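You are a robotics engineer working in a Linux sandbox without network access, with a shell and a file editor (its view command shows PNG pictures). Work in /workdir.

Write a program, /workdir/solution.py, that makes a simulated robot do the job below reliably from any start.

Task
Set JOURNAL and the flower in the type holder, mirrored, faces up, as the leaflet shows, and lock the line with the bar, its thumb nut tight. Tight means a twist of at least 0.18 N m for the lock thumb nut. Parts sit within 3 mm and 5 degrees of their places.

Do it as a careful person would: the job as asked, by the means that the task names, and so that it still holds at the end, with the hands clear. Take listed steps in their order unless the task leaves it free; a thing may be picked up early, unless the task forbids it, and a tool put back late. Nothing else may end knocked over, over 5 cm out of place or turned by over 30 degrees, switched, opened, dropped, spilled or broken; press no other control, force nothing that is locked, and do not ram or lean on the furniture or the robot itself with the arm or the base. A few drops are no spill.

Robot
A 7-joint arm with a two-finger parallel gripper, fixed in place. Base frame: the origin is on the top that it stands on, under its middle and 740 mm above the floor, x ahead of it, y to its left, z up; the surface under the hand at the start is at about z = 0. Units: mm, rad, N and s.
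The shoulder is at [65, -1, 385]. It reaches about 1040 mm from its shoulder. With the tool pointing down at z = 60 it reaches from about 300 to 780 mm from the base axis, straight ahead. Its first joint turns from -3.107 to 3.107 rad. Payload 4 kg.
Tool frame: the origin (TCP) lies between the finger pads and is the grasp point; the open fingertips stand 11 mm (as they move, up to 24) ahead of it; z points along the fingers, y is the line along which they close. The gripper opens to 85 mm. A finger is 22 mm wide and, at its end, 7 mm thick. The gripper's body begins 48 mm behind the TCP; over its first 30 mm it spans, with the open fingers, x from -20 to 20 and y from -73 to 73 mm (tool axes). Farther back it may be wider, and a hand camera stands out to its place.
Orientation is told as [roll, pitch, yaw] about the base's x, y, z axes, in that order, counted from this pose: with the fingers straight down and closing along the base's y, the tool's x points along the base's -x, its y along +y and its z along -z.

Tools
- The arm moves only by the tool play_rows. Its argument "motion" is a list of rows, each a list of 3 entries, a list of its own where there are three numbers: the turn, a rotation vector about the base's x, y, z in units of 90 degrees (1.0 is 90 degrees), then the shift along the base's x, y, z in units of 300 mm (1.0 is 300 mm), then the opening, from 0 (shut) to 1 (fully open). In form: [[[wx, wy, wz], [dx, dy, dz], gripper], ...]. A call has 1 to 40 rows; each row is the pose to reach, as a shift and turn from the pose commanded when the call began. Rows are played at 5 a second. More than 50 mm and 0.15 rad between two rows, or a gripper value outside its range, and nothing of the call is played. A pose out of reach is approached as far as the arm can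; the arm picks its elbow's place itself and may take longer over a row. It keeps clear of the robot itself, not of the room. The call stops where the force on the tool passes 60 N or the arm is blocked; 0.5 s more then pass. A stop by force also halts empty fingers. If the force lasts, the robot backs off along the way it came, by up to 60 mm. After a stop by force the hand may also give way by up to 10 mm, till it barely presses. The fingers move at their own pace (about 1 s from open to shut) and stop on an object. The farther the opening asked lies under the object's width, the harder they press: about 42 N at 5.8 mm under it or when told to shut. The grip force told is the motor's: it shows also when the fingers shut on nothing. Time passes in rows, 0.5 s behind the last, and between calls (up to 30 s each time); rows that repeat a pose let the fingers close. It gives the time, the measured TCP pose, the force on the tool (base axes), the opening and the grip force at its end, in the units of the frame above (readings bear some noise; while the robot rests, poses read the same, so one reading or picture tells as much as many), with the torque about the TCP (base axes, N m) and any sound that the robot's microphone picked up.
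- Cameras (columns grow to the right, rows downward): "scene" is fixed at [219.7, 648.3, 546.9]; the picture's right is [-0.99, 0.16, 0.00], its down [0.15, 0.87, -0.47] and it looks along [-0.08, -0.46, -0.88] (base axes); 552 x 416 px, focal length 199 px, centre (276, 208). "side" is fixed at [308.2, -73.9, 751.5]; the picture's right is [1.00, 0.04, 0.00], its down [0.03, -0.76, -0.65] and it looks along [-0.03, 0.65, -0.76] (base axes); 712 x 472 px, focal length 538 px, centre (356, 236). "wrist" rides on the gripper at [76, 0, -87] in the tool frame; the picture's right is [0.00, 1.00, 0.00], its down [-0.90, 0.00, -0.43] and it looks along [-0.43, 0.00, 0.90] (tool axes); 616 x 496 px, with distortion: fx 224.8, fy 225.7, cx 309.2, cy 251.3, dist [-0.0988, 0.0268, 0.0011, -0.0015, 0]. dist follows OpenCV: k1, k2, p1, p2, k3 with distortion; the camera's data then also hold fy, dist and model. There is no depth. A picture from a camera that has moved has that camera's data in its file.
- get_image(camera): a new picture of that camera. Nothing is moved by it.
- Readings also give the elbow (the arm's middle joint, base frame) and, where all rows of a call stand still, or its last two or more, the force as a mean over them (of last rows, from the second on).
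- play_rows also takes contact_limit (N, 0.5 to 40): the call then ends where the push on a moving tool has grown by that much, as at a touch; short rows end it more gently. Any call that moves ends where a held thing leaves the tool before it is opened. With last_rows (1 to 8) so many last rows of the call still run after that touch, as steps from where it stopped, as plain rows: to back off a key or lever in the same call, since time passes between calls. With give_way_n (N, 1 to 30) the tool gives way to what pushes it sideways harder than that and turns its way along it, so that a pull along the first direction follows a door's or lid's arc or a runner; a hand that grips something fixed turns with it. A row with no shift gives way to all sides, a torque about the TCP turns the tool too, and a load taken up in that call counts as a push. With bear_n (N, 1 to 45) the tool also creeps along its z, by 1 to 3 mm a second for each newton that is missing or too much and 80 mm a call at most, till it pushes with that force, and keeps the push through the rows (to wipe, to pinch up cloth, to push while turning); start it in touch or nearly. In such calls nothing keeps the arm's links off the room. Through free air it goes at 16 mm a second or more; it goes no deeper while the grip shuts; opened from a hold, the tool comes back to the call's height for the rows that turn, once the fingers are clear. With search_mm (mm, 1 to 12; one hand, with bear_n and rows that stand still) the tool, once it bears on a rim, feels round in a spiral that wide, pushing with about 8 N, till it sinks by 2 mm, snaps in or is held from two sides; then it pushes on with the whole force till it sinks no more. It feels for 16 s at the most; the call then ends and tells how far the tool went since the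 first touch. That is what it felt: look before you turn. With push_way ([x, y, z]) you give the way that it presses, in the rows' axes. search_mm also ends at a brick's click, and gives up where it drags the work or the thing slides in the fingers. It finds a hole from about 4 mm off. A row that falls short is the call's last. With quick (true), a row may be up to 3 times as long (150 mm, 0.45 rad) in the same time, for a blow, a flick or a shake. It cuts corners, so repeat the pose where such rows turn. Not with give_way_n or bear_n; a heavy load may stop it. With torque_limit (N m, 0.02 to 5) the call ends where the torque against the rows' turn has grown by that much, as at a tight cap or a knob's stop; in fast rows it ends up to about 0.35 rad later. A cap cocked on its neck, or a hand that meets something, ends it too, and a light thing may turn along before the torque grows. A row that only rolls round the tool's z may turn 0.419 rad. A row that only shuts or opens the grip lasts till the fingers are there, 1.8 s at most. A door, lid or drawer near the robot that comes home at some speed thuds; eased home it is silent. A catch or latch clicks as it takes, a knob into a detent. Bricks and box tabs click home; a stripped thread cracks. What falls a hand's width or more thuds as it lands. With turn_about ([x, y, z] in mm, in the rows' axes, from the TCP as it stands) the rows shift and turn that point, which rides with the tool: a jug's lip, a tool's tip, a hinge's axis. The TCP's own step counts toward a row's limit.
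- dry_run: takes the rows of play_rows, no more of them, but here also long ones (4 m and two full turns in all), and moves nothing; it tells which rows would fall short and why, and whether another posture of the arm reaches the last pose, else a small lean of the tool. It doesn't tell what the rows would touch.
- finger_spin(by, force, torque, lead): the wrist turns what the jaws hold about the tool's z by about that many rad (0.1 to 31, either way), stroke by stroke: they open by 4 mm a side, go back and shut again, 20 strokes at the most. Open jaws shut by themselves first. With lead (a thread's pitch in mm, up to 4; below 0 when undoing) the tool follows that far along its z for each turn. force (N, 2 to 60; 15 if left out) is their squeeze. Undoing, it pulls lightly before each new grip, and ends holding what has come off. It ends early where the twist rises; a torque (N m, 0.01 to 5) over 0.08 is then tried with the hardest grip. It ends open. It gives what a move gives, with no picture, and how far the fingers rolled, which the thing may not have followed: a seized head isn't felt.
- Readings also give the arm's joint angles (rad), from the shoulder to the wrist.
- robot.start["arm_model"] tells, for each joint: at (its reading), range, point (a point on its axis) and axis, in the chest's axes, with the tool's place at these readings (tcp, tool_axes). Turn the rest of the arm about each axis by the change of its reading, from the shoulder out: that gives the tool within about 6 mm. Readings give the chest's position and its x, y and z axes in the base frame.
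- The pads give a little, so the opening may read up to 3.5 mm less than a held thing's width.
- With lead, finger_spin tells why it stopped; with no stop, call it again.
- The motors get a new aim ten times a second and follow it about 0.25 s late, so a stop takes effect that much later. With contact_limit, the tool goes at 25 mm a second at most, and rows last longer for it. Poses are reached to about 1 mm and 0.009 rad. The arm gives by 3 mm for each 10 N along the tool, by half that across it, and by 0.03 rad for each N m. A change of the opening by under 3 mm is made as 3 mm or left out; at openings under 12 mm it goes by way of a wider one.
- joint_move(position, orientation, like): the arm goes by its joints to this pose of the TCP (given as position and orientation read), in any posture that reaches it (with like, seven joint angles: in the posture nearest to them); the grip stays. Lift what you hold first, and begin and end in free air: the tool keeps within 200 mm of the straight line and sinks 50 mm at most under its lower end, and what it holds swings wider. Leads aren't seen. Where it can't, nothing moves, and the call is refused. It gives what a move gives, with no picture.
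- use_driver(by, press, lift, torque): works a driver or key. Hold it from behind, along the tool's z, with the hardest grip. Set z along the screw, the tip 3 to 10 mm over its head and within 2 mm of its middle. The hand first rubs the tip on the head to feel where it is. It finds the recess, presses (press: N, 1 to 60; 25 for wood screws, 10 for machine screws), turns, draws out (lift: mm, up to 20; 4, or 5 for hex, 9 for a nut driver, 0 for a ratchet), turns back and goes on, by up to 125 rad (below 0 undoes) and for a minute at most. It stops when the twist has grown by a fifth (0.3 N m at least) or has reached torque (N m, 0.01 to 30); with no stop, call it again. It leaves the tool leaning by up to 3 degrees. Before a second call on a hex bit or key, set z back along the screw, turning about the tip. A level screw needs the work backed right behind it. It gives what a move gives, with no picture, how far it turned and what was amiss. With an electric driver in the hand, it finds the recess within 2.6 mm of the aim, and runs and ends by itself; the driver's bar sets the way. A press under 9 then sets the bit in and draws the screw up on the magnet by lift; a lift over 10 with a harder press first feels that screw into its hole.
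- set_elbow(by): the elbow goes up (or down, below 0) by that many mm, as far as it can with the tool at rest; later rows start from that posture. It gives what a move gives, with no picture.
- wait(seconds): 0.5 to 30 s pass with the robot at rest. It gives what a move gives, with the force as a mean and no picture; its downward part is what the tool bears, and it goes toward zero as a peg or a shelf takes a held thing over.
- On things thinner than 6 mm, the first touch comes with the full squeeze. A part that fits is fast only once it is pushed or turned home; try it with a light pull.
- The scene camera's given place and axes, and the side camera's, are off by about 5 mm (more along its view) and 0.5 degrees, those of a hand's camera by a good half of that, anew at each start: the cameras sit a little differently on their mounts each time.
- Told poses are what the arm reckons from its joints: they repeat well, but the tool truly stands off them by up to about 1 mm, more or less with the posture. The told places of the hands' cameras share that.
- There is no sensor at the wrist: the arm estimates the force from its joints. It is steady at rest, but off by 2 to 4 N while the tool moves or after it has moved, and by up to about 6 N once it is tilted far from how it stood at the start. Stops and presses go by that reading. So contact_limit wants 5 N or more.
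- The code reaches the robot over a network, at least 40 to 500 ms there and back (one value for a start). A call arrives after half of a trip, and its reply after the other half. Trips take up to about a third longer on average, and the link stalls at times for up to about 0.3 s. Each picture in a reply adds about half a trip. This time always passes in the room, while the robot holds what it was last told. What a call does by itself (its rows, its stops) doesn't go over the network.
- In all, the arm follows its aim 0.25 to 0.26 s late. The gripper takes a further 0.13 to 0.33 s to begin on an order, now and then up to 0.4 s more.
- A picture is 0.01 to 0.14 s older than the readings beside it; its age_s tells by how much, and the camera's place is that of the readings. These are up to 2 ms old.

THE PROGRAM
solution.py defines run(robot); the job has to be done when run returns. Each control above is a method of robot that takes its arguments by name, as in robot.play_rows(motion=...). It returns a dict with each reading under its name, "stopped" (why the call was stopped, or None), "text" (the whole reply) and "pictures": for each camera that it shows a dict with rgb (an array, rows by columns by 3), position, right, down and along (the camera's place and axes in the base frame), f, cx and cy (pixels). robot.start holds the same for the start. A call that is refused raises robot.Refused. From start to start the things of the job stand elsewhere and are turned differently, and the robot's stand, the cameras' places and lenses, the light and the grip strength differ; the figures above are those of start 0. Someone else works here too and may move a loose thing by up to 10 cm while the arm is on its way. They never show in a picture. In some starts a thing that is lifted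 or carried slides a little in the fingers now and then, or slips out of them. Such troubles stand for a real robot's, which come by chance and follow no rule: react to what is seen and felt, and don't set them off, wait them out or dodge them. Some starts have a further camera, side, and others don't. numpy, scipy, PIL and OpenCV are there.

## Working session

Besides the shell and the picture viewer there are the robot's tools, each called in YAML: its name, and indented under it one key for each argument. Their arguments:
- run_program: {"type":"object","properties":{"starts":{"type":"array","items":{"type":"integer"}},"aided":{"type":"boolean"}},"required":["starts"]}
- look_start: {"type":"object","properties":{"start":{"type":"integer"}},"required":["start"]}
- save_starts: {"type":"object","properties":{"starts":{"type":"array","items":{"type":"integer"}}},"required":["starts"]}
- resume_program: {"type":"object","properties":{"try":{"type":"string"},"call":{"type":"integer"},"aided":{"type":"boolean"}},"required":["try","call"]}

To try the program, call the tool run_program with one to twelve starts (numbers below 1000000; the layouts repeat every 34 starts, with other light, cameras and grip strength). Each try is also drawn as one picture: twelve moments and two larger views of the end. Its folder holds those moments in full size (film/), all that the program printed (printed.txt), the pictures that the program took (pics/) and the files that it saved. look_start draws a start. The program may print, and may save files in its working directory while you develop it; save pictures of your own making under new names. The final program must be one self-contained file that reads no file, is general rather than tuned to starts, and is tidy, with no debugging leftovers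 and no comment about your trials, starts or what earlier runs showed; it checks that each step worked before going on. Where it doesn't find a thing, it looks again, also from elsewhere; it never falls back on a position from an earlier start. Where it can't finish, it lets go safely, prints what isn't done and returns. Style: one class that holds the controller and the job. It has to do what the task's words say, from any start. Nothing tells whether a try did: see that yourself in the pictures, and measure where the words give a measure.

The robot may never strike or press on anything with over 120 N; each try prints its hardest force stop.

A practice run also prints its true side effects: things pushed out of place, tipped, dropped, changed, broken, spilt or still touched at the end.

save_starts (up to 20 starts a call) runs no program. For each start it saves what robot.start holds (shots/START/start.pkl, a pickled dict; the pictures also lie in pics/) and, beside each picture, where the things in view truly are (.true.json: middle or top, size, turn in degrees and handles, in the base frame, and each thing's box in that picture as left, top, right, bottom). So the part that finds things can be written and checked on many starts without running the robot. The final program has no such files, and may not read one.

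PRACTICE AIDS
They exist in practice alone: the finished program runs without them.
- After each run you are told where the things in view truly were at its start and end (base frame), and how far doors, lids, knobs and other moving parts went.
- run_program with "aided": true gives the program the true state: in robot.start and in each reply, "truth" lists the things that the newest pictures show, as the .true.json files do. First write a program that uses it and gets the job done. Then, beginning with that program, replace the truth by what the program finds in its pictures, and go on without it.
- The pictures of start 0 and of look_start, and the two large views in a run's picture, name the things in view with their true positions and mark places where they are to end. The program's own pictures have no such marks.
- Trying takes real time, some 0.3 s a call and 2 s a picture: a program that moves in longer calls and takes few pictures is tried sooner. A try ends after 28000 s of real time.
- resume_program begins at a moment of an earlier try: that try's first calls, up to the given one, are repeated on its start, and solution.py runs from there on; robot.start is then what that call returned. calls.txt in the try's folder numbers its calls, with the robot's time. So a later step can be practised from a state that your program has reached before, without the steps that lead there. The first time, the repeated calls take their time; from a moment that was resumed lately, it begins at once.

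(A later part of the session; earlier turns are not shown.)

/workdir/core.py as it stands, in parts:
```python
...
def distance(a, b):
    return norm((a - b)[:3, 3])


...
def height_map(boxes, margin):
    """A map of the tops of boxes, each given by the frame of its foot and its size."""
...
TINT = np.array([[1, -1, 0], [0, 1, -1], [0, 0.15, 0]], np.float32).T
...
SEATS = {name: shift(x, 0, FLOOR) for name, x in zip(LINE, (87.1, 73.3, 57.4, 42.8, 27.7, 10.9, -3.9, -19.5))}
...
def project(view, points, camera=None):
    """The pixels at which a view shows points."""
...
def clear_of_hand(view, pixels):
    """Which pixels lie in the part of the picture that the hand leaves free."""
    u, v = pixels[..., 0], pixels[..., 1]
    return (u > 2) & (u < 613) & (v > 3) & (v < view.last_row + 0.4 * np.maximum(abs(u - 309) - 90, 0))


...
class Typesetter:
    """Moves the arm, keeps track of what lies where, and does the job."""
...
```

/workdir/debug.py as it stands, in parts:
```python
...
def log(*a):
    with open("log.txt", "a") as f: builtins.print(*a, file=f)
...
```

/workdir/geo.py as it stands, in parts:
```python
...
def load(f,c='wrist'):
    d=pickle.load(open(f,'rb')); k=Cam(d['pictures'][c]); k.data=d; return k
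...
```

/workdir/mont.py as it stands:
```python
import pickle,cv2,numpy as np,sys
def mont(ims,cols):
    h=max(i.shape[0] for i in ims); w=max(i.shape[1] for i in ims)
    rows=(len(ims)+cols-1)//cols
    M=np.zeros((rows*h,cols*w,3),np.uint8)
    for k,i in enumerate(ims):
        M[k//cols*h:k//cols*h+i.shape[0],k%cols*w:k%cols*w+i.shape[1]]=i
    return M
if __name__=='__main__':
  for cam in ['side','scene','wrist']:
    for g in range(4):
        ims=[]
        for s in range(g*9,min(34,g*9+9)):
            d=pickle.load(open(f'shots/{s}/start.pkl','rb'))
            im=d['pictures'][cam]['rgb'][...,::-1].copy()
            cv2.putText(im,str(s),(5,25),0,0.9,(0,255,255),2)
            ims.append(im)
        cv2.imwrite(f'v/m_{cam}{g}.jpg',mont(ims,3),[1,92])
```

run_program:
  starts: [171,166,167,168,169,170,172,173]
  aided: true

```text
start 171: the program ran to its end; ended at 774 s after 334 calls; force stops 0; side effects: none; picture: runs/048_start171/film.png
truly, at the start (base frame, mm): letter j type middle [802.0, 202.0, 17.0], turned -30.0 degrees; letter o type middle [738.0, 184.0, 17.0], turned -30.0 degrees; letter u type middle [674.0, 166.0, 17.0], turned -30.0 degrees; letter r type middle [778.0, 161.0, 17.0], turned -30.0 degrees; letter n type middle [699.0, 207.0, 17.0], turned -30.0 degrees; letter a type middle [683.0, 272.0, 17.0], turned -30.0 degrees; letter l type middle [659.0, 231.0, 17.0], turned -30.0 degrees; flower type middle [714.0, 143.0, 17.0], turned -30.0 degrees; lock bar middle [263.0, 191.0, 5.0], turned 122.0 degrees; lock thumb nut middle [291.0, 286.0, 6.0], turned -11.0 degrees; letter t type middle [635.0, 189.0, 17.0], turned -30.0 degrees
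truly, at the end (base frame, mm): letter j type middle [532.0, 206.0, 52.0], turned 0.0 degrees; letter o type middle [738.0, 184.0, 17.0], turned -30.0 degrees; letter u type middle [674.0, 166.0, 17.0], turned -30.0 degrees; letter r type middle [778.0, 161.0, 17.0], turned -30.0 degrees; letter n type middle [699.0, 207.0, 17.0], turned -30.0 degrees; letter a type middle [683.0, 272.0, 17.0], turned -30.0 degrees; letter l type middle [659.0, 231.0, 17.0], turned -30.0 degrees; flower type middle [714.0, 143.0, 17.0], turned -30.0 degrees; lock bar middle [385.0, 206.0, 44.0], turned 0.0 degrees; lock thumb nut middle [375.0, 206.0, 55.0], turned 99.0 degrees; letter t type middle [635.0, 189.0, 17.0], turned -30.0 degrees; leaflet middle [461.0, 484.0, 133.0], turned -8.0 degrees; letter d type middle [723.0, 249.0, 17.0], turned -30.0 degrees; type case middle [718.0, 196.0, 6.0], turned -30.0 degrees; letter e type middle [763.0, 225.0, 17.0], turned -30.0 degrees

start 166: the program ran to its end; ended at 512 s after 340 calls; force stops 0; side effects: none; picture: runs/048_start166/film.png
truly, at the start (base frame, mm): letter j type middle [709.0, 204.0, 17.0], turned -4.0 degrees; letter o type middle [659.0, 160.0, 17.0], turned -4.0 degrees; letter u type middle [610.0, 116.0, 17.0], turned -4.0 degrees; letter r type middle [705.0, 157.0, 17.0], turned -4.0 degrees; letter n type middle [613.0, 164.0, 17.0], turned -4.0 degrees; letter a type middle [571.0, 215.0, 17.0], turned -4.0 degrees; letter l type middle [568.0, 167.0, 17.0], turned -4.0 degrees; flower type middle [656.0, 112.0, 17.0], turned -4.0 degrees; lock bar middle [227.0, 408.0, 5.0], turned 116.0 degrees; lock thumb nut middle [264.0, 300.0, 6.0], turned 84.0 degrees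; letter t type middle [564.0, 119.0, 17.0], turned -4.0 degrees; type case middle [636.0, 162.0, 6.0], turned -4.0 degrees; letter d type middle [617.0, 212.0, 17.0], turned -4.0 degrees; letter e type middle [663.0, 208.0, 17.0], turned -4.0 degrees
truly, at the end (base frame, mm): letter j type middle [482.0, 206.0, 52.0], turned 0.0 degrees; letter o type middle [659.0, 160.0, 17.0], turned -4.0 degrees; letter u type middle [610.0, 116.0, 17.0], turned -4.0 degrees; letter r type middle [705.0, 157.0, 17.0], turned -4.0 degrees; letter n type middle [613.0, 164.0, 17.0], turned -4.0 degrees; letter a type middle [571.0, 215.0, 17.0], turned -4.0 degrees; letter l type middle [568.0, 167.0, 17.0], turned -4.0 degrees; flower type middle [656.0, 112.0, 17.0], turned -4.0 degrees; lock bar middle [335.0, 206.0, 45.0], turned 0.0 degrees; lock thumb nut middle [468.0, 253.0, 6.0], turned -47.0 degrees; letter d type middle [617.0, 212.0, 17.0], turned -4.0 degrees; letter e type middle [663.0, 208.0, 17.0], turned -4.0 degrees; type case middle [636.0, 162.0, 6.0], turned -4.0 degrees; letter t type middle [564.0, 119.0, 17.0], turned -4.0 degrees; leaflet middle [505.0, 504.0, 133.0], turned -6.0 degrees
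Stopped: the nut was not found.
Not in place: nut.

start 167: the program ran to its end; ended at 490 s after 347 calls; force stops 0; side effects: none; picture: runs/048_start167/film.png
truly, at the start (base frame, mm): letter j type middle [684.0, 262.0, 17.0], turned 6.0 degrees; letter o type middle [643.0, 210.0, 17.0], turned 6.0 degrees; letter u type middle [602.0, 157.0, 17.0], turned 6.0 degrees; letter r type middle [689.0, 214.0, 17.0], turned 6.0 degrees; letter n type middle [598.0, 205.0, 17.0], turned 6.0 degrees; letter a type middle [547.0, 248.0, 17.0], turned 6.0 degrees; letter l type middle [552.0, 200.0, 17.0], turned 6.0 degrees; flower type middle [648.0, 162.0, 17.0], turned 6.0 degrees; lock bar middle [240.0, 256.0, 5.0], turned -67.0 degrees; lock thumb nut middle [189.0, 143.0, 6.0], turned 103.0 degrees; leaflet middle [362.0, 480.0, 133.0], turned 5.0 degrees; foil proof board middle [-10.0, 386.0, 2.0], turned 6.0 degrees
truly, at the end (base frame, mm): letter j type middle [432.0, 157.0, 52.0], turned 0.0 degrees; letter o type middle [643.0, 210.0, 17.0], turned 6.0 degrees; letter u type middle [602.0, 157.0, 17.0], turned 6.0 degrees; letter r type middle [689.0, 214.0, 17.0], turned 6.0 degrees; letter n type middle [598.0, 205.0, 17.0], turned 6.0 degrees; letter a type middle [547.0, 248.0, 17.0], turned 6.0 degrees; letter l type middle [552.0, 200.0, 17.0], turned 6.0 degrees; flower type middle [648.0, 162.0, 17.0], turned 6.0 degrees; lock bar middle [285.0, 156.0, 45.0], turned 0.0 degrees; lock thumb nut middle [273.0, 203.0, 6.0], turned -165.0 degrees; letter d type middle [593.0, 253.0, 17.0], turned 6.0 degrees; letter e type middle [639.0, 257.0, 17.0], turned 6.0 degrees; type case middle [620.0, 207.0, 6.0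], turned 6.0 degrees; letter t type middle [557.0, 153.0, 17.0], turned 6.0 degrees; leaflet middle [362.0, 480.0, 133.0], turned 5.0 degrees; cotton reel middle [850.0, 526.0, 28.0], turned 0.0 degrees
Stopped: the nut was not found.
Not in place: nut.

start 168: the program ran to its end; ended at 520 s after 327 calls; force stops 0; side effects: none; picture: runs/048_start168/film.png
truly, at the start (base frame, mm): letter j type middle [799.0, 190.0, 17.0], turned -32.0 degrees; letter o type middle [735.0, 174.0, 17.0], turned -32.0 degrees; letter u type middle [670.0, 158.0, 17.0], turned -32.0 degrees; letter r type middle [774.0, 149.0, 17.0], turned -32.0 degrees; letter n type middle [696.0, 198.0, 17.0], turned -32.0 degrees; letter a type middle [683.0, 263.0, 17.0], turned -32.0 degrees; letter l type middle [657.0, 223.0, 17.0], turned -32.0 degrees; flower type middle [709.0, 133.0, 17.0], turned -32.0 degrees; lock bar middle [309.0, 341.0, 5.0], turned -60.0 degrees; lock thumb nut middle [315.0, 133.0, 6.0], turned -39.0 degrees; foil proof board middle [90.0, 436.0, 2.0], turned 6.0 degrees; leaflet middle [505.0, 501.0, 133.0], turned 2.0 degrees
truly, at the end (base frame, mm): letter j type middle [532.0, 206.0, 52.0], turned 0.0 degrees; letter o type middle [735.0, 174.0, 17.0], turned -32.0 degrees; letter u type middle [670.0, 158.0, 17.0], turned -32.0 degrees; letter r type middle [774.0, 149.0, 17.0], turned -32.0 degrees; letter n type middle [696.0, 198.0, 17.0], turned -32.0 degrees; letter a type middle [683.0, 263.0, 17.0], turned -32.0 degrees; letter l type middle [657.0, 223.0, 17.0], turned -32.0 degrees; flower type middle [709.0, 133.0, 17.0], turned -32.0 degrees; lock bar middle [385.0, 206.0, 45.0], turned 0.0 degrees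; lock thumb nut middle [547.0, 162.0, 12.0], turned -166.0 degrees; letter d type middle [722.0, 239.0, 17.0], turned -32.0 degrees; letter e type middle [760.0, 214.0, 17.0], turned -32.0 degrees; letter t type middle [631.0, 182.0, 17.0], turned -32.0 degrees; type case middle [715.0, 186.0, 6.0], turned -32.0 degrees; leaflet middle [505.0, 501.0, 133.0], turned 2.0 degrees
Stopped: the nut was not found.
Not in place: nut.

start 169: the program ran to its end; ended at 395 s after 287 calls; force stops 0; side effects: none; picture: runs/048_start169/film.png
truly, at the start (base frame, mm): letter j type middle [304.0, -750.0, 17.0], turned -94.0 degrees; letter o type middle [259.0, -701.0, 17.0], turned -94.0 degrees; letter u type middle [214.0, -653.0, 17.0], turned -94.0 degrees; letter r type middle [256.0, -747.0, 17.0], turned -94.0 degrees; letter n type middle [262.0, -656.0, 17.0], turned -94.0 degrees; letter a type middle [312.0, -613.0, 17.0], turned -94.0 degrees; letter l type middle [265.0, -610.0, 17.0], turned -94.0 degrees; flower type middle [211.0, -698.0, 17.0], turned -94.0 degrees; lock bar middle [157.0, -212.0, 5.0], turned 139.0 degrees; lock thumb nut middle [394.0, -344.0, 6.0], turned 78.0 degrees; leaflet middle [568.0, -505.0, 133.0], turned -91.0 degrees; foil proof board middle [486.0, -40.0, 2.0], turned -84.0 degrees; letter t type middle [217.0, -607.0, 17.0], turned -94.0 degrees
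truly, at the end (base frame, mm): letter j type middle [256.0, -482.0, 52.0], turned -90.0 degrees; letter o type middle [259.0, -701.0, 17.0], turned -94.0 degrees; letter u type middle [214.0, -653.0, 17.0], turned -94.0 degrees; letter r type middle [256.0, -747.0, 17.0], turned -94.0 degrees; letter n type middle [262.0, -656.0, 17.0], turned -94.0 degrees; letter a type middle [312.0, -613.0, 17.0], turned -94.0 degrees; letter l type middle [265.0, -610.0, 17.0], turned -94.0 degrees; flower type middle [211.0, -698.0, 17.0], turned -94.0 degrees; lock bar middle [256.0, -335.0, 45.0], turned -90.0 degrees; lock thumb nut middle [303.0, -361.0, 6.0], turned 100.0 degrees; letter d type middle [310.0, -659.0, 17.0], turned -94.0 degrees; letter e type middle [307.0, -704.0, 17.0], turned -94.0 degrees; type case middle [260.0, -678.0, 6.0], turned -94.0 degrees; letter t type middle [217.0, -607.0, 17.0], turned -94.0 degrees; leaflet middle [568.0, -505.0, 133.0], turned -91.0 degrees
Stopped: the nut was not found.
Not in place: nut.

start 170: the program ran to its end; ended at 347 s after 226 calls; force stops 0; side effects: hw lock bar is still touched; picture: runs/048_start170/film.png
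truly, at the start (base frame, mm): letter j type middle [385.0, 717.0, 17.0], turned 30.0 degrees; letter o type middle [369.0, 653.0, 17.0], turned 30.0 degrees; letter u type middle [353.0, 588.0, 17.0], turned 30.0 degrees; letter r type middle [409.0, 676.0, 17.0], turned 30.0 degrees; letter n type middle [329.0, 630.0, 17.0], turned 30.0 degrees; letter a type middle [265.0, 649.0, 17.0], turned 30.0 degrees; letter l type middle [289.0, 607.0, 17.0], turned 30.0 degrees; flower type middle [393.0, 611.0, 17.0], turned 30.0 degrees; lock bar middle [142.0, 234.0, 5.0], turned 85.0 degrees; lock thumb nut middle [75.0, 278.0, 6.0], turned 124.0 degrees; leaflet middle [-15.0, 686.0, 133.0], turned 53.0 degrees; foil proof board middle [-315.0, 372.0, 2.0], turned 51.0 degrees
truly, at the end (base frame, mm): letter j type middle [160.0, 522.0, 52.0], turned 45.0 degrees; letter o type middle [369.0, 653.0, 17.0], turned 30.0 degrees; letter u type middle [353.0, 588.0, 17.0], turned 30.0 degrees; letter r type middle [409.0, 676.0, 17.0], turned 30.0 degrees; letter n type middle [329.0, 630.0, 17.0], turned 30.0 degrees; letter a type middle [265.0, 649.0, 17.0], turned 30.0 degrees; letter l type middle [289.0, 607.0, 17.0], turned 30.0 degrees; flower type middle [393.0, 611.0, 17.0], turned 30.0 degrees; lock bar middle [321.0, 642.0, 201.0], turned 87.0 degrees; lock thumb nut middle [75.0, 278.0, 6.0], turned 124.0 degrees; letter d type middle [305.0, 672.0, 17.0], turned 30.0 degrees; letter e type middle [345.0, 694.0, 17.0], turned 30.0 degrees; letter t type middle [313.0, 565.0, 17.0], turned 30.0 degrees; type case middle [349.0, 641.0, 6.0], turned 30.0 degrees; leaflet middle [-15.0, 686.0, 133.0], turned 53.0 degrees
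Stopped: the bar was not found.
Not in place: bar, nut.

start 172: the program ran to its end; ended at 501 s after 338 calls; force stops 0; side effects: none; picture: runs/048_start172/film.png
truly, at the start (base frame, mm): letter j type middle [767.0, 202.0, 17.0], turned -15.0 degrees; letter o type middle [710.0, 168.0, 17.0], turned -15.0 degrees; letter u type middle [653.0, 133.0, 17.0], turned -15.0 degrees; letter r type middle [755.0, 156.0, 17.0], turned -15.0 degrees; letter n type middle [666.0, 180.0, 17.0], turned -15.0 degrees; letter a type middle [634.0, 238.0, 17.0], turned -15.0 degrees; letter l type middle [621.0, 192.0, 17.0], turned -15.0 degrees; flower type middle [698.0, 122.0, 17.0], turned -15.0 degrees; lock bar middle [225.0, 294.0, 5.0], turned -67.0 degrees; lock thumb nut middle [253.0, 37.0, 6.0], turned 86.0 degrees; letter t type middle [609.0, 145.0, 17.0], turned -15.0 degrees; letter d type middle [678.0, 226.0, 17.0], turned -15.0 degrees; type case middle [688.0, 174.0, 6.0], turned -15.0 degrees
truly, at the end (base frame, mm): letter j type middle [482.0, 256.0, 52.0], turned 0.0 degrees; letter o type middle [710.0, 168.0, 17.0], turned -15.0 degrees; letter u type middle [653.0, 133.0, 17.0], turned -15.0 degrees; letter r type middle [755.0, 156.0, 17.0], turned -15.0 degrees; letter n type middle [666.0, 180.0, 17.0], turned -15.0 degrees; letter a type middle [634.0, 238.0, 17.0], turned -15.0 degrees; letter l type middle [621.0, 192.0, 17.0], turned -15.0 degrees; flower type middle [698.0, 122.0, 17.0], turned -15.0 degrees; lock bar middle [335.0, 256.0, 45.0], turned 0.0 degrees; lock thumb nut middle [366.0, 209.0, 6.0], turned -16.0 degrees; letter d type middle [678.0, 226.0, 17.0], turned -15.0 degrees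; letter e type middle [723.0, 214.0, 17.0], turned -15.0 degrees; letter t type middle [609.0, 145.0, 17.0], turned -15.0 degrees; type case middle [688.0, 174.0, 6.0], turned -15.0 degrees; leaflet middle [499.0, 485.0, 133.0], turned 10.0 degrees
Stopped: the nut was not found.
Not in place: nut.

start 173: the program ran to its end; ended at 600 s after 418 calls; force stops 0; side effects: none; picture: runs/048_start173/film.png
truly, at the start (base frame, mm): letter j type middle [816.0, 293.0, 17.0], turned -7.0 degrees; letter o type middle [764.0, 251.0, 17.0], turned -7.0 degrees; letter u type middle [712.0, 209.0, 17.0], turned -7.0 degrees; letter r type middle [810.0, 245.0, 17.0], turned -7.0 degrees; letter n type middle [718.0, 257.0, 17.0], turned -7.0 degrees; letter a type middle [679.0, 311.0, 17.0], turned -7.0 degrees; letter l type middle [673.0, 263.0, 17.0], turned -7.0 degrees; flower type middle [758.0, 204.0, 17.0], turned -7.0 degrees; lock bar middle [460.0, 86.0, 5.0], turned 35.0 degrees; lock thumb nut middle [519.0, 321.0, 6.0], turned -157.0 degrees; leaflet middle [466.0, 537.0, 133.0], turned 3.0 degrees; foil proof board middle [140.0, 486.0, 2.0], turned 6.0 degrees
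truly, at the end (base frame, mm): letter j type middle [580.0, 259.0, 54.0], turned -7.0 degrees; letter o type middle [764.0, 251.0, 17.0], turned -7.0 degrees; letter u type middle [712.0, 209.0, 17.0], turned -7.0 degrees; letter r type middle [810.0, 245.0, 17.0], turned -7.0 degrees; letter n type middle [718.0, 257.0, 17.0], turned -7.0 degrees; letter a type middle [679.0, 311.0, 17.0], turned -7.0 degrees; letter l type middle [673.0, 263.0, 17.0], turned -7.0 degrees; flower type middle [758.0, 204.0, 17.0], turned -7.0 degrees; lock bar middle [434.0, 256.0, 45.0], turned 0.0 degrees; lock thumb nut middle [522.0, 303.0, 6.0], turned 135.0 degrees; letter d type middle [724.0, 305.0, 17.0], turned -7.0 degrees; letter e type middle [770.0, 299.0, 17.0], turned -7.0 degrees; letter t type middle [667.0, 215.0, 17.0], turned -7.0 degrees; type case middle [741.0, 254.0, 6.0], turned -7.0 degrees; leaflet middle [466.0, 537.0, 133.0], turned 3.0 degrees
Stopped: the nut was not found.
Not in place: nut.
```

```bash
cd /workdir; python summ.py 048 | cut -c1-250; for s in 166 168 172; do echo == $s; awk '/FAKE beside nut/{f=1} f' runs/048_start$s/log.txt | grep -E "FAKE|SUSPECTS|INSPECT|SIGHT" | head -12 | cut -c1-220; done
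```

```text
048_start166 J:Sp!iSpgS?iSpgiSpgSp bar:p!iScpgp[-20.3]d4 nut:p[-0.0]!iii | END ['nut'] cpu 107 
048_start167 J:Sp!iSpgiSpgiSpgSp bar:p!iSpg[2.4]p[-20.3] nut:p[0.2]!iiiiiiiiiiiiiiid9 | END ['nut'] cpu 62 
048_start168 J:SpRRRR!iSpg[2.1]iSxxiSpgSp bar:p!iSpg!iSp[-20.3]d1 nut:pg!iid5 | END ['nut'] cpu 84 
048_start169 J:Sp!iSpgiSpgSp bar:p!iSpgp[-20.1] nut:p[-0.1]!iiii | END ['nut'] cpu 55 
048_start170 J:Sp!iSpgiSpgS?Sp bar:p!id1 | END ['bar', 'nut'] cpu 67 
048_start171 J:Sp!Spgp bar:p!iSpg!iSxx?iSp[-20.2] nut:p[0.2]!iS?iS?iSp[-5.0]ttttttttttttttTT | END [] cpu 34 
048_start172 J:Sp!Spgp bar:p!iS?iSpgp[-20.0] nut:pg[0.2]iSp[-0.2]!iiS?iiid4 | END ['nut'] cpu 54 
048_start173 J:Sp!iSciSppiSciSciSppiSpgiSpgSp bar:p!iSpgiSp[-19.5]d6 nut:pg[0.4]iSp[-0.1]!ii | END ['nut'] cpu 133 
== 166
FAKE beside nut (73.0 34.6 -0.1|90.0 t0.0) topple False
   SUSPECTS
   SUSPECTS (73.5 48.0 -0.1|0.0 t0.0) 0.63
   INSPECT False [0.64, 0.64, 0.55, 0.55] None None
   SUSPECTS
   SUSPECTS
   SUSPECTS
   SUSPECTS
   SUSPECTS
   SUSPECTS
   SUSPECTS
   SUSPECTS
== 168
== 172
FAKE beside nut (-30.3 -34.6 0.0|-90.0 t0.0) topple False
   SUSPECTS (-28.3 -47.5 0.0|-0.1 t0.0) 0.63
   INSPECT False [0.62, 0.62, 0.5, 0.49] None None
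   SUSPECTS
   SUSPECTS (-29.0 -48.0 0.0|-0.1 t0.0) 0.64
   SUSPECTS
   SUSPECTS
   SUSPECTS (-28.3 -47.5 0.0|-0.1 t0.0) 0.63
   SUSPECTS
   SUSPECTS
   SUSPECTS
   SUSPECTS (-52.6 -31.4 28.0|-0.1 t0.0) 0.62
```

```bash
cd /workdir && grep -n "FAKE" runs/048_start170/log.txt; awk '/===== bar/{f=1} f' runs/048_start170/log.txt | head -32 | cut -c1-200; echo; grep -E "FAKE|SIGHT|INSPECT|LOWER|GAUGE|CHECK|PLAN|SEARCH" runs/048_start173/log.txt | head -40 | cut -c1-200;  grep CHECK runs/048_start173/log.txt
```

```text
39:FAKE beside J (-96.8 -34.6 -0.0|-90.0 t0.0) topple True
139:FAKE beside bar (-14.4 -34.6 -0.0|-90.0 t0.0) topple True
===== bar
104 dry would fall short: row 7 (row 7: the arm would meet the robot's body; short by 5.0 mm and 0.017 rad; another posture of the arm reaches the last pose)
   PLAN bar (0.0 1.0 25.1|-90.0 t17.2) STAGE
106 202s  travel<st [139.7, 235.9, 103.9] e[-0.5 -0.  -0.2] F [1.5, 1.1, 1.0] o 75.6 0.0 j 0.3 -1.0 0.5 j7 0.1 el [174. 244. 708.] 
107 pic 22 sight<st
   SIGHT bar True [0.92, 0.9] (-130.0 -190.3 -0.0|40.1 t0.0) TRUE (-129.7 -189.7 -0.0|39.8 t0.0) tilt 0
108 205s  feel<pick [152.9, 232.3, 62.7] e[-0.1 -0.2 -0.6] F [0.6, 1.4, 1.4] o 75.6 0.2 j 0.2 -1.3 0.4 j7 0.3 el [232. 256. 671.] 
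109 208s  feel<pick [141.3, 234.1, 25.3] e[0.1 0.6 0.2] F [0.7, 1.0, -1.3] o 75.6 0.0 j 0.1 -1.7 0.3 j7 0.7 el [259. 278. 630.] 
110 210s  set_grip<pick [141.2, 233.7, 25.3] e[0.  0.2 0.2] F [0.5, 1.2, -1.1] o 59.9 27.0 j 0.1 -1.7 0.3 j7 0.7 el [259. 278. 630.] 
111 214s  carry<hd [149.6, 388.6, 39.0] e[ 0.2 -0.6 -0.1] F [0.0, 1.0, -0.3] o 59.9 26.7 j 0.3 -1.6 0.5 j7 -0.4 el [153. 320. 643.] 
112 216s  hd<st [157.3, 382.7, 40.3] e[0.5 0.4 0.1] F [0.7, 2.4, -1.8] o 59.9 26.5 j 0.2 -1.5 1.1 j7 0.2 el [355. 270. 516.] 
113 217s  hd<st [157.3, 382.8, 40.4] e[0.5 0.5 0.2] F [0.8, 2.3, -2.0] o 59.9 27.0 j 0.2 -1.5 1.1 j7 0.2 el [354. 270. 517.] 
114 218s  hd<st [176.0, 365.8, 56.6] e[0.5 0.4 0.2] F [-1.3, 1.2, -1.4] o 59.9 26.6 j 0.2 -1.4 1.2 j7 0.1 el [362. 253. 533.] 
115 222s  travel<hd [176.7, 362.4, 87.8] e[-0.4  0.7  0.8] F [0.8, -0.4, 0.3] o 59.9 27.0 j 0.4 -0.7 0.4 j7 0.2 el [ 77. 292. 687.] 
116 223s  hd<st [176.8, 361.4, 26.8] e[-0.3 -0.3 -0.2] F [0.1, 2.2, 0.7] o 59.9 26.8 j 0.2 -0.8 0.2 j7 0.3 el [119. 327. 643.] 
117 226s  feel<hd [143.6, 394.7, 26.6] e[ 11.  -11.2  -0.4] F [-0.1, 0.4, 0.4] o 59.9 26.6 j 0.3 -0.8 0.3 j7 0.2 el [ 69. 337. 636.] ["stopped in row 12: the force on the tool changed by as much as wa
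118 227s  hd<st [154.1, 384.3, 27.4] e[-0.1  0.2  0.8] F [-0.4, -0.2, 0.3] o 59.9 26.6 j 0.2 -0.8 0.3 j7 0.2 el [ 89. 333. 640.] 
119 228s  hd<st [154.4, 384.7, 97.1] e[0.2 0.6 0.5] F [-0.7, -1.1, -0.5] o 59.9 26.6 j 0.4 -0.7 0.5 j7 0.1 el [ 51. 291. 689.] 
FAKE beside bar (-14.4 -34.6 -0.0|-90.0 t0.0) topple True
121 230s  travel<search [121.3, 379.5, 180.4] e[ 0.6 -0.1  0.4] F [0.5, 0.7, -1.6] o 59.9 27.0 j 0.4 -0.4 0.6 j7 0.4 el [ 35. 216. 745.] 
122 pic 23 search
   SUSPECTS
124 233s  travel<search [95.6, 424.6, 180.1] e[-0.3 -0.3  0.1] F [-0.4, -0.1, -0.1] o 59.9 26.7 j 0.4 -0.3 0.7 j7 0.3 el [ 23. 236. 731.] 
125 pic 24 search
   SUSPECTS
127 236s  travel<search [82.1, 263.8, 180.4] e[-0.2 -0.3  0.4] F [0.0, 1.4, -0.5] o 59.9 26.5 j 0.0 -0.0 0.4 j7 0.0 el [ 77. 142. 780.] 
128 pic 25 search
   SUSPECTS
130 239s  travel<search [83.4, 245.3, 183.1] e[-0.3  0.4  0.5] F [-0.9, 1.2, -1.3] o 59.9 26.8 j 0.0 -0.0 0.5 j7 0.0 el [ 78. 149. 778.] 
131 pic 26 search
   SUSPECTS
133 242s  travel<search [267.9, 428.9, 180.0] e[0.5 0.1 0. ] F [-0.1, 1.8, -0.3] o 59.9 26.7 j 0.1 -0.1 0.8 j7 0.1 el [164. 238. 716.] 

   SEARCH J (320.4 36.4 5.0|-7.8 t0.0) missing [] None
   PLAN J (-3.1 0.0 38.6|0.0 t22.9) fits
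   SIGHT J True [0.92, 0.95] (320.6 35.7 5.0|-7.5 t0.0) TRUE (321.6 35.4 5.0|-7.2 t0.0) tilt 0
FAKE beside J (-57.7 34.6 0.0|90.0 t0.0) topple True
   INSPECT True [0.87, 0.87, 0.86, 0.85] ('type', (21, 17, 11)) ('(12.0 48.9 0.0|-43.6 t0.0)', 'TRUE letter j type(12.6 49.4 0.0|-172.2 t0.0) tilt 90 top 11.0')
   SEARCH J None missing ['J'] ('type', (21, 17, 11))
   PLAN ('type', (21, 17, 11)) (0.0 3.1 29.1|90.0 t22.9) STAGE
   INSPECT True [0.87, 0.87, 0.86, 0.85] ('type', (21, 17, 11)) ('(12.2 49.0 0.0|-42.9 t0.0)', 'TRUE letter j type(12.6 49.4 0.0|-172.2 t0.0) tilt 90 top 11.0')
   SEARCH J None missing ['J'] ('type', (21, 17, 11))
   PLAN ('type', (21, 17, 11)) (-4.9 4.9 26.5|135.0 t0.0) ROUGH
   INSPECT True [0.91, 0.91, 0.9, 0.89] ('type', (21, 17, 11)) ('(12.8 49.4 0.0|146.8 t0.0)', 'TRUE letter j type(12.6 49.4 0.0|-75.2 t0.0) tilt 90 top 11.0')
   SEARCH J None missing ['J'] ('type', (21, 17, 11))
   PLAN ('type', (21, 17, 11)) (-0.0 -0.5 28.9|-90.0 t17.2) STAGE
   INSPECT True [0.91, 0.9, 0.9, 0.88] ('type', (21, 17, 11)) ('(13.0 49.7 0.0|147.5 t0.0)', 'TRUE letter j type(12.6 49.4 0.0|-75.2 t0.0) tilt 90 top 11.0')
   SEARCH J None missing ['J'] ('type', (21, 17, 11))
   PLAN ('type', (21, 17, 11)) (-0.0 -0.5 28.9|-90.0 t17.2) STAGE
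   INSPECT True [0.91, 0.91, 0.9, 0.88] ('type', (21, 17, 11)) ('(12.9 49.3 0.0|147.8 t0.0)', 'TRUE letter j type(12.6 49.4 0.0|-75.2 t0.0) tilt 90 top 11.0')
   SEARCH J None missing ['J'] ('type', (21, 17, 11))
   PLAN ('type', (21, 17, 11)) (3.5 -6.1 26.5|120.0 t0.0) ROUGH
   INSPECT True [0.76, 0.76, 0.76, 0.75] ('type', (21, 17, 11)) ('(12.3 50.0 0.0|-38.5 t0.0)', 'TRUE letter j type(12.6 49.4 0.0|-77.2 t0.0) tilt 90 top 11.0')
   SEARCH J None missing ['J'] ('type', (21, 17, 11))
   PLAN ('type', (21, 17, 11)) (-3.5 6.1 26.5|120.0 t0.0) ROUGH
   LOWER -0.1
   INSPECT True [0.95, 0.94, 0.92, 0.92] ('type', (21, 17, 11)) ('(-63.3 113.3 0.0|171.1 t0.0)', 'TRUE letter j type(-63.2 113.7 0.0|171.8 t0.0) tilt 90 top 11.0')
   SEARCH J None missing ['J'] ('type', (21, 17, 11))
   PLAN ('type', (21, 17, 11)) (15.1 0.0 28.0|0.0 t37.2) fits
   LOWER 1.1
   SEARCH J (-81.4 110.1 0.0|16.4 t0.0) missing [] None
   PLAN J (0.0 0.0 36.2|0.0 t0.0) fits
   SIGHT J True [0.79, 0.87] (-81.3 109.7 0.0|16.6 t0.0) TRUE (-80.2 109.7 0.0|14.8 t0.0) tilt 0
   LOWER -0.1
   GAUGE J [0.82] (67.9 -0.4 40.0|0.2 t0.3) held [ 0.67 -0.   36.16] TRUE (68.4 -0.8 40.0|-0.2 t0.0) tilt 1 top 64.0 dev [-0.48  0.38 -0.06]
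   PLAN J (0.0 0.0 36.2|0.0 t0.0) fits
   SIGHT J True [0.96, 0.96] (87.0 -0.0 40.0|0.7 t0.0) TRUE (87.4 0.2 40.0|-0.2 t0.0) tilt 0
   PLAN bar (-10.0 0.0 27.7|0.0 t0.0) fits
   SIGHT bar True [0.98, 0.95] (-35.4 -170.6 0.0|34.7 t0.0) TRUE (-35.2 -170.4 0.0|34.8 t0.0) tilt 0
FAKE beside bar (40.0 -34.6 0.0|-90.0 t0.0) topple True
   INSPECT True [0.81, 0.81, 0.7, 0.7] ('bar', (9, 59.5, 16.6)) ('(46.7 -44.7 0.0|-93.1 t0.0)', 'TRUE lock bar(46.3 -44.7 0.0|176.8 t0.0) tilt 90 top 17.0')
   SEARCH bar None missing ['bar'] ('bar', (9, 59.5, 16.6))
   PLAN ('bar', (9, 59.5, 16.6)) (6.4 0.0 23.0|0.0 t0.0) fits
```

```bash
cd /workdir && python - <<'E'
import pickle,glob
last=None
for f in sorted(glob.glob('runs/048_start173/v*.pkl')):
    d=pickle.load(open(f,'rb'))
    for t in d['truth'] or []:
        if t['name']=='letter j type':
            k=(tuple(round(x) for x in t['centre']),t['tilt'])
            if k!=last: print(f[-8:],d['who'],k,t['yaw'])
            last=k
E
awk '/FAKE beside bar/{f=1} f' runs/048_start173/log.txt | grep -v "^   SUSP" | head -75 | cut -c1-150
```

```text
v001.pkl locate_holder ((816, 293, 17), 0) -7.0
v010.pkl search ((507, 306, 6), 90) -172.0
v035.pkl search ((431, 370, 6), 90) 172.0
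v039.pkl search ((414, 366, 12), 0) 15.0
v041.pkl gauge ((563, 256, 52), 1) 0.0
v042.pkl sight ((582, 257, 52), 0) 0.0
v044.pkl search ((580, 259, 54), 50) -7.0
FAKE beside bar (40.0 -34.6 0.0|-90.0 t0.0) topple True
208 362s  travel<search [518.8, 194.8, 180.1] e[ 0.5 -0.1  0.1] F [1.6, -0.9, 1.8] o 0.0 35.1 j 0.2 -0.1 0.8 j7 0.1 el [302. 124. 706.] 
209 pic 44 search
211 365s  travel<inspect [471.6, 181.1, 105.5] e[-0.3  0.1  0.5] F [0.4, 0.2, 3.1] o 0.0 34.7 j 0.1 -0.2 0.5 j7 0.1 el [321. 132. 687.] 
212 pic 45 inspect<search
214 367s  travel<end_views [481.1, 347.0, 95.0] e[-0.4  0.4  0. ] F [0.1, -1.3, 2.6] o 0.0 35.3 j 0.3 -0.3 0.8 j7 -0.4 el [287. 252. 634.] 
215 pic 46 end_views<inspect
217 369s  travel<end_views [481.2, 76.5, 94.9] e[-0.3 -0.1 -0.1] F [0.7, -1.3, 3.0] o 0.0 35.1 j 0.2 -0.3 0.5 j7 0.1 el [342.  80. 687.] 
218 pic 47 end_views<inspect
   INSPECT True [0.81, 0.81, 0.7, 0.7] ('bar', (9, 59.5, 16.6)) ('(46.7 -44.7 0.0|-93.1 t0.0)', 'TRUE lock bar(46.3 -44.7 0.0|176.8 t0.0) tilt 90 top 
   SEARCH bar None missing ['bar'] ('bar', (9, 59.5, 16.6))
   PLAN ('bar', (9, 59.5, 16.6)) (6.4 0.0 23.0|0.0 t0.0) fits
220 374s  travel<st [541.9, 230.8, 97.5] e[-0.4  0.2 -0.5] F [1.2, 0.0, 2.1] o 76.0 0.0 j 0.7 -0.7 0.9 j7 -1.5 el [306. 254. 613.] 
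221 376s  feel<pick [541.2, 205.6, 62.9] e[ 0.1 -0.  -0.1] F [1.6, 0.7, 1.6] o 76.0 0.1 j 0.6 -0.8 0.8 j7 -1.4 el [327. 245. 599.] 
222 379s  feel<pick [541.0, 205.4, 22.4] e[-0.1 -0.2 -0.6] F [0.1, -0.7, 3.5] o 76.0 0.0 j 0.6 -0.8 0.7 j7 -1.4 el [344. 248. 573.] 
223 381s  set_grip<pick [541.1, 205.5, 22.9] e[ 0.  -0.1 -0.1] F [-0.1, -0.3, 3.8] o 59.9 41.6 j 0.6 -0.8 0.7 j7 -1.4 el [344. 247. 573.] 
   FREE_SPOT (83.2 -162.3 3.6|14.8 t52.7) (564.4 90.8 22.6|15.0 t52.7)
225 386s  carry<put_down [564.4, 90.4, 36.0] e[ 0.  -0.4 -0.6] F [0.0, -1.5, 3.6] o 59.9 42.1 j 0.5 0.2 -1.4 j7 -0.5 el [423. 196. 471.] 
226 388s  feel<lower [565.3, 90.6, 22.3] e[ 0.9 -0.2 11.7] F [0.4, -1.0, 5.0] o 59.9 41.6 j 0.5 0.2 -1.4 j7 -0.5 el [426. 195. 456.] ["stopped in row 
227 389s  lower<put_down [563.6, 90.7, 22.2] e[-0.8 -0.1 -0.3] F [0.5, -1.2, 4.1] o 59.9 41.4 j 0.5 0.2 -1.5 j7 -0.5 el [426. 196. 456.] 
   LOWER -0.2
228 390s  set_grip<let_go [563.6, 90.7, 22.1] e[-0.8 -0.1 -0.4] F [0.6, -0.3, 3.4] o 70.0 0.1 j 0.5 0.2 -1.5 j7 -0.5 el [427. 194. 455.] 
229 391s  let_go<put_down [544.3, 86.1, 87.3] e[-0.8  0.4 -0.4] F [-0.1, 0.1, -0.7] o 70.0 0.1 j 0.5 0.3 -1.5 j7 -0.5 el [411. 187. 521.] 
231 395s  travel<search [543.4, 88.5, 179.7] e[-0.5  0.2 -0.3] F [2.1, 1.5, 1.0] o 70.0 0.1 j 0.9 2.4 -1.0 j7 -2.5 el [306. 194. 666.] 
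232 pic 48 search
234 398s  travel<inspect [494.2, 78.1, 104.7] e[-0.6 -0.6 -0.3] F [0.8, 0.9, 1.2] o 70.0 0.1 j 0.8 2.3 -0.7 j7 -2.3 el [322. 196. 649.] 
235 pic 49 inspect<search
237 400s  travel<end_views [466.1, 199.3, 94.2] e[-0.9  0.8 -0.8] F [0.7, -1.1, 2.8] o 70.0 0.1 j 0.7 2.3 -0.7 j7 -2.5 el [271. 258. 642.] 
238 pic 50 end_views<inspect
240 402s  travel<end_views [559.4, -55.3, 94.8] e[ 0.  -0.1 -0.2] F [-0.6, 0.2, 3.0] o 70.0 0.1 j 0.7 2.3 -0.8 j7 -2.0 el [394.  97. 622.] 
241 pic 51 end_views<inspect
   INSPECT True [0.95, 0.94, 0.74, 0.74] None None
   SEARCH bar (74.7 -164.1 0.0|-74.4 t0.0) missing [] None
242 406s  travel<unwind [352.8, 172.8, 320.5] e[ 0.  -0.   0.5] F [0.6, -1.6, 1.2] o 70.0 0.0 j 0.9 2.9 -1.0 j7 -2.4 el [ 96.  94. 793.] 
243 dry would fall short: row 13, 14, 15, 16, 17, 18, 19 (row 13: joint 7 at its end (1 is at the shoulder); short by 7.0 mm and 0.052 rad; another po
244 dry would fall short: row 13, 14, 15, 16, 17, 18, 19 (row 13: joint 7 at its end (1 is at the shoulder); short by 6.0 mm and 0.035 rad; another po
245 dry would fall short: row 13, 14, 15, 16, 17, 18, 19 (row 13: joint 7 at its end (1 is at the shoulder); short by 9.0 mm and 0.07 rad; another pos
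246 dry would fall short: row 13, 14, 15, 16, 17, 18, 19 (row 13: joint 7 at its end (1 is at the shoulder); short by 5.0 mm and 0.035 rad; another po
247 dry would fall short: row 13, 14, 15, 16, 17, 18, 19 (row 13: joint 7 at its end (1 is at the shoulder); short by 12.0 mm and 0.087 rad; another p
248 dry would fall short: row 13, 14, 15, 16, 17, 18, 19 (row 13: joint 7 at its end (1 is at the shoulder); short by 3.0 mm and 0.017 rad; another po
   PLAN bar (-10.0 0.0 27.7|180.0 t0.0) fits
250 409s  travel<st [573.9, 78.7, 102.7] e[ 0.   0.5 -0. ] F [0.0, -0.3, 3.5] o 32.8 0.0 j 0.4 2.7 -0.7 j7 -1.1 el [368. 119. 646.] 
251 pic 52 sight<st
   SIGHT bar True [0.95, 0.92] (75.2 -164.5 0.0|-74.2 t0.0) TRUE (74.9 -163.8 0.0|-74.2 t0.0) tilt 180 top 9.0
252 412s  feel<pick [566.9, 101.5, 67.9] e[-0.7 -0.4  0.2] F [0.3, -1.9, 3.8] o 32.8 0.0 j 0.4 2.6 -0.7 j7 -1.1 el [377. 136. 626.] 
253 414s  feel<pick [567.7, 101.9, 28.0] e[0.1 0.  0.3] F [1.3, 0.5, 3.4] o 32.8 0.0 j 0.3 2.6 -0.6 j7 -1.1 el [397. 133. 600.] 
254 416s  set_grip<pick [567.8, 101.9, 28.0] e[0.2 0.  0.3] F [1.2, 0.8, 3.4] o 17.3 43.9 j 0.3 2.6 -0.6 j7 -1.1 el [397. 133. 600.] 
255 419s  carry<carry_beside [424.7, 194.7, 62.5] e[0.2 0.4 0.8] F [1.2, -1.2, 1.4] o 17.3 43.4 j 0.2 2.7 -0.4 j7 -0.0 el [313. 185. 666.] 
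256 421s  carry<onto_stud [423.4, 255.8, 95.5] e[-0.9 -0.5 -0.2] F [2.4, -1.4, 1.9] o 17.3 43.4 j 0.3 2.7 -0.5 j7 -0.2 el [268. 222. 676.] 
257 pic 53 gauge<onto_stud
   GAUGE bar [0.69] (-61.5 -0.5 67.8|0.3 t0.1) held [-9.7   0.   27.73] TRUE (-61.6 -0.3 67.0|-0.2 t0.0) tilt 180 top 77.0 dev [ 0.1  -0.17  0.77]
258 422s  onto_stud<set_bar [424.2, 256.1, 92.3] e[-0.4 -0.2 -0.4] F [3.7, -1.3, 2.5] o 17.3 44.2 j 0.3 2.7 -0.5 j7 -0.2 el [270. 223. 674.] 
259 425s  feel<lower [424.7, 256.4, 68.2] e[0.1 0.1 3.5] F [2.2, -1.1, 4.5] o 17.3 44.2 j 0.3 2.6 -0.5 j7 -0.1 el [284. 230. 657.] ["stopped in row 11
260 426s  lower<onto_stud [424.8, 256.4, 68.2] e[ 0.2  0.1 -0.2] F [2.2, -0.8, 4.1] o 17.3 44.2 j 0.3 2.6 -0.5 j7 -0.2 el [284. 230. 657.] 
   LOWER -19.5
261 428s  set_grip<let_go [424.8, 256.4, 68.1] e[ 0.2  0.1 -0.3] F [2.1, -0.6, 3.9] o 27.5 0.1 j 0.3 2.6 -0.5 j7 -0.2 el [284. 230. 657.] 
262 429s  let_go<set_bar [424.7, 256.2, 143.6] e[ 0.1 -0.1  0.2] F [1.5, 1.3, 2.5] o 27.5 0.1 j 0.4 2.7 -0.7 j7 -0.2 el [238. 211. 702.] 
263 431s  travel<unwind [353.0, 172.4, 320.0] e[ 0.2 -0.4  0. ] F [-0.2, 0.0, -1.0] o 27.5 0.0 j 0.6 3.0 -1.0 j7 -0.5 el [107.  69. 797.] 
===== nut
   PLAN nut (0.0 0.0 26.6|75.0 t0.0) fits
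265 435s  travel<st [511.6, 296.7, 101.0] e[-0.2 -0.2 -0.6] F [-0.7, -0.4, 2.8] o 42.5 0.1 j 0.8 2.3 -0.9 j7 -1.8 el [259. 304. 598.] 
266 pic 54 sight<st
   SIGHT nut True [0.79] (13.9 71.0 0.0|-0.2 t0.0) TRUE (13.7 71.4 0.0|-168.2 t0.0) tilt 0
267 437s  travel<unwind [352.1, 172.3, 319.3] e[-0.7 -0.5 -0.7] F [2.1, -1.3, 1.6] o 42.5 0.1 j 1.2 2.8 -1.1 j7 -2.0 el [ 80. 139. 782.] 
268 447s joint_move unwind<_run_code [352.6, 172.8, 319.9]  F [1.0, -1.4, 2.8] o 42.5 0.0 j 0.1 -0.0 1.0 j7 0.0 el [126.  37. 799.] 
   PLAN ('overturned nut', (24.5, 24.5, 12)) (0.0 0.0 26.6|90.0 t0.0) STAGE
270 450s  travel<st [508.4, 302.1, 100.9] e[ 0.2 -0.5 -0.7] F [0.4, 0.4, 2.7] o 39.6 0.1 j -0.2 0.2 0.7 j7 0.8 el [356. 152. 642.] 
271 452s  feel<pick [508.3, 327.5, 66.6] e[ 0.1 -0.1 -0. ] F [1.9, -1.3, 2.4] o 39.6 0.1 j -0.2 0.2 0.7 j7 0.8 el [366. 177. 613.] 
272 455s  feel<pick [508.2, 328.0, 27.0] e[-0.   0.4  0.4] F [0.5, 0.5, 4.4] o 39.6 0.1 j -0.1 0.2 0.6 j7 0.8 el [378. 187. 586.] 
273 457s  set_grip<pick [508.2, 328.0, 27.0] e[-0.   0.4  0.4] F [0.6, 0.3, 4.3] o 24.5 43.6 j -0.1 0.2 0.6 j7 0.8 el [378. 187. 587.] 
   FREE_SPOT (-54.2 113.7 0.0|-45.2 t0.0) (440.0 370.0 26.6|45.0 t0.0)
275 459s  carry<put_down [440.2, 370.3, 41.0] e[0.2 0.3 0.4] F [1.5, -0.5, -0.5] o 24.5 43.8 j 0.0 -0.1 0.6 j7 0.1 el [312. 249. 612.] 
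276 461s  feel<lower [440.1, 370.0, 27.0] e[ 0.1  0.  12.4] F [2.5, 0.3, 5.4] o 24.5 43.4 j 0.0 -0.1 0.6 j7 0.1 el [317. 253. 602.] ["stopped in row 7
277 462s  lower<put_down [440.1, 369.8, 27.0] e[ 0.1 -0.2 -0.2] F [2.9, 0.5, 4.1] o 24.5 43.6 j 0.0 -0.1 0.6 j7 0.1 el [315. 255. 601.] 
   LOWER 0.4
```

```bash
cd /workdir && cat > t_bes.py <<'E'
import pickle,glob,cv2,numpy as np,sys
from core import *
from mont import mont
np.set_printoptions(precision=2,suppress=True,linewidth=200)
def load(f):
    d=pickle.load(open(f,'rb')); v=Record(**{k:d[k] for k in ('rgb','told','camera','tool','focal','centre','dist','last_row')})
    v.tint=np.log(v.rgb.astype(np.float32)+12)@TINT; return d,v
def job(d):
    s=Typesetter.__new__(Typesetter); s.holder=d['holder']; s.table=d['table']; s.places=d['places']; s.case=d['case']
    s.done={n for n in SEATS if n in s.places and distance(s.places[n],s.holder@SEATS[n])<3}
    s.seen=height_map([],0)>0; s.bare=s.seen.copy(); return s
def tr(d,n):
    return next((t for t in d['truth'] or [] if t['name']==n),None)
if __name__=='__main__':
    ims=[]
    for st in (166,167,168,169,172,173):
        c=0
        fs=sorted(glob.glob(f'runs/048_start{st}/v*.pkl')); last=[tr(pickle.load(open(f,'rb')),'lock thumb nut') for f in fs]
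        end=[t for t in last if t][-1]
        for f,t in zip(fs,last):
            if t and norm(np.subtract(t['centre'],end['centre']))<2:
                d,v=load(f); u,w=project(v,np.array(t['centre'],float))
                if 50<u<566 and 40<w<290 and c<4:
                    c+=1; im=cv2.getRectSubPix(v.rgb[...,::-1].copy(),(90,70),(u,w)); im=cv2.resize(im,None,fx=2.7,fy=2.7,interpolation=cv2.INTER_CUBIC)
                    cv2.putText(im,f'{st} {f[-7:-4]} {d["who"][:6]} {t["tilt"]}',(3,14),0,0.5,(0,0,255),1); ims.append(im)
        ims+=[ims[0]*0]*(4-c)
    cv2.imwrite('v/a.png',mont(ims,6))
E
python t_bes.py
```

```text
(no output)
```

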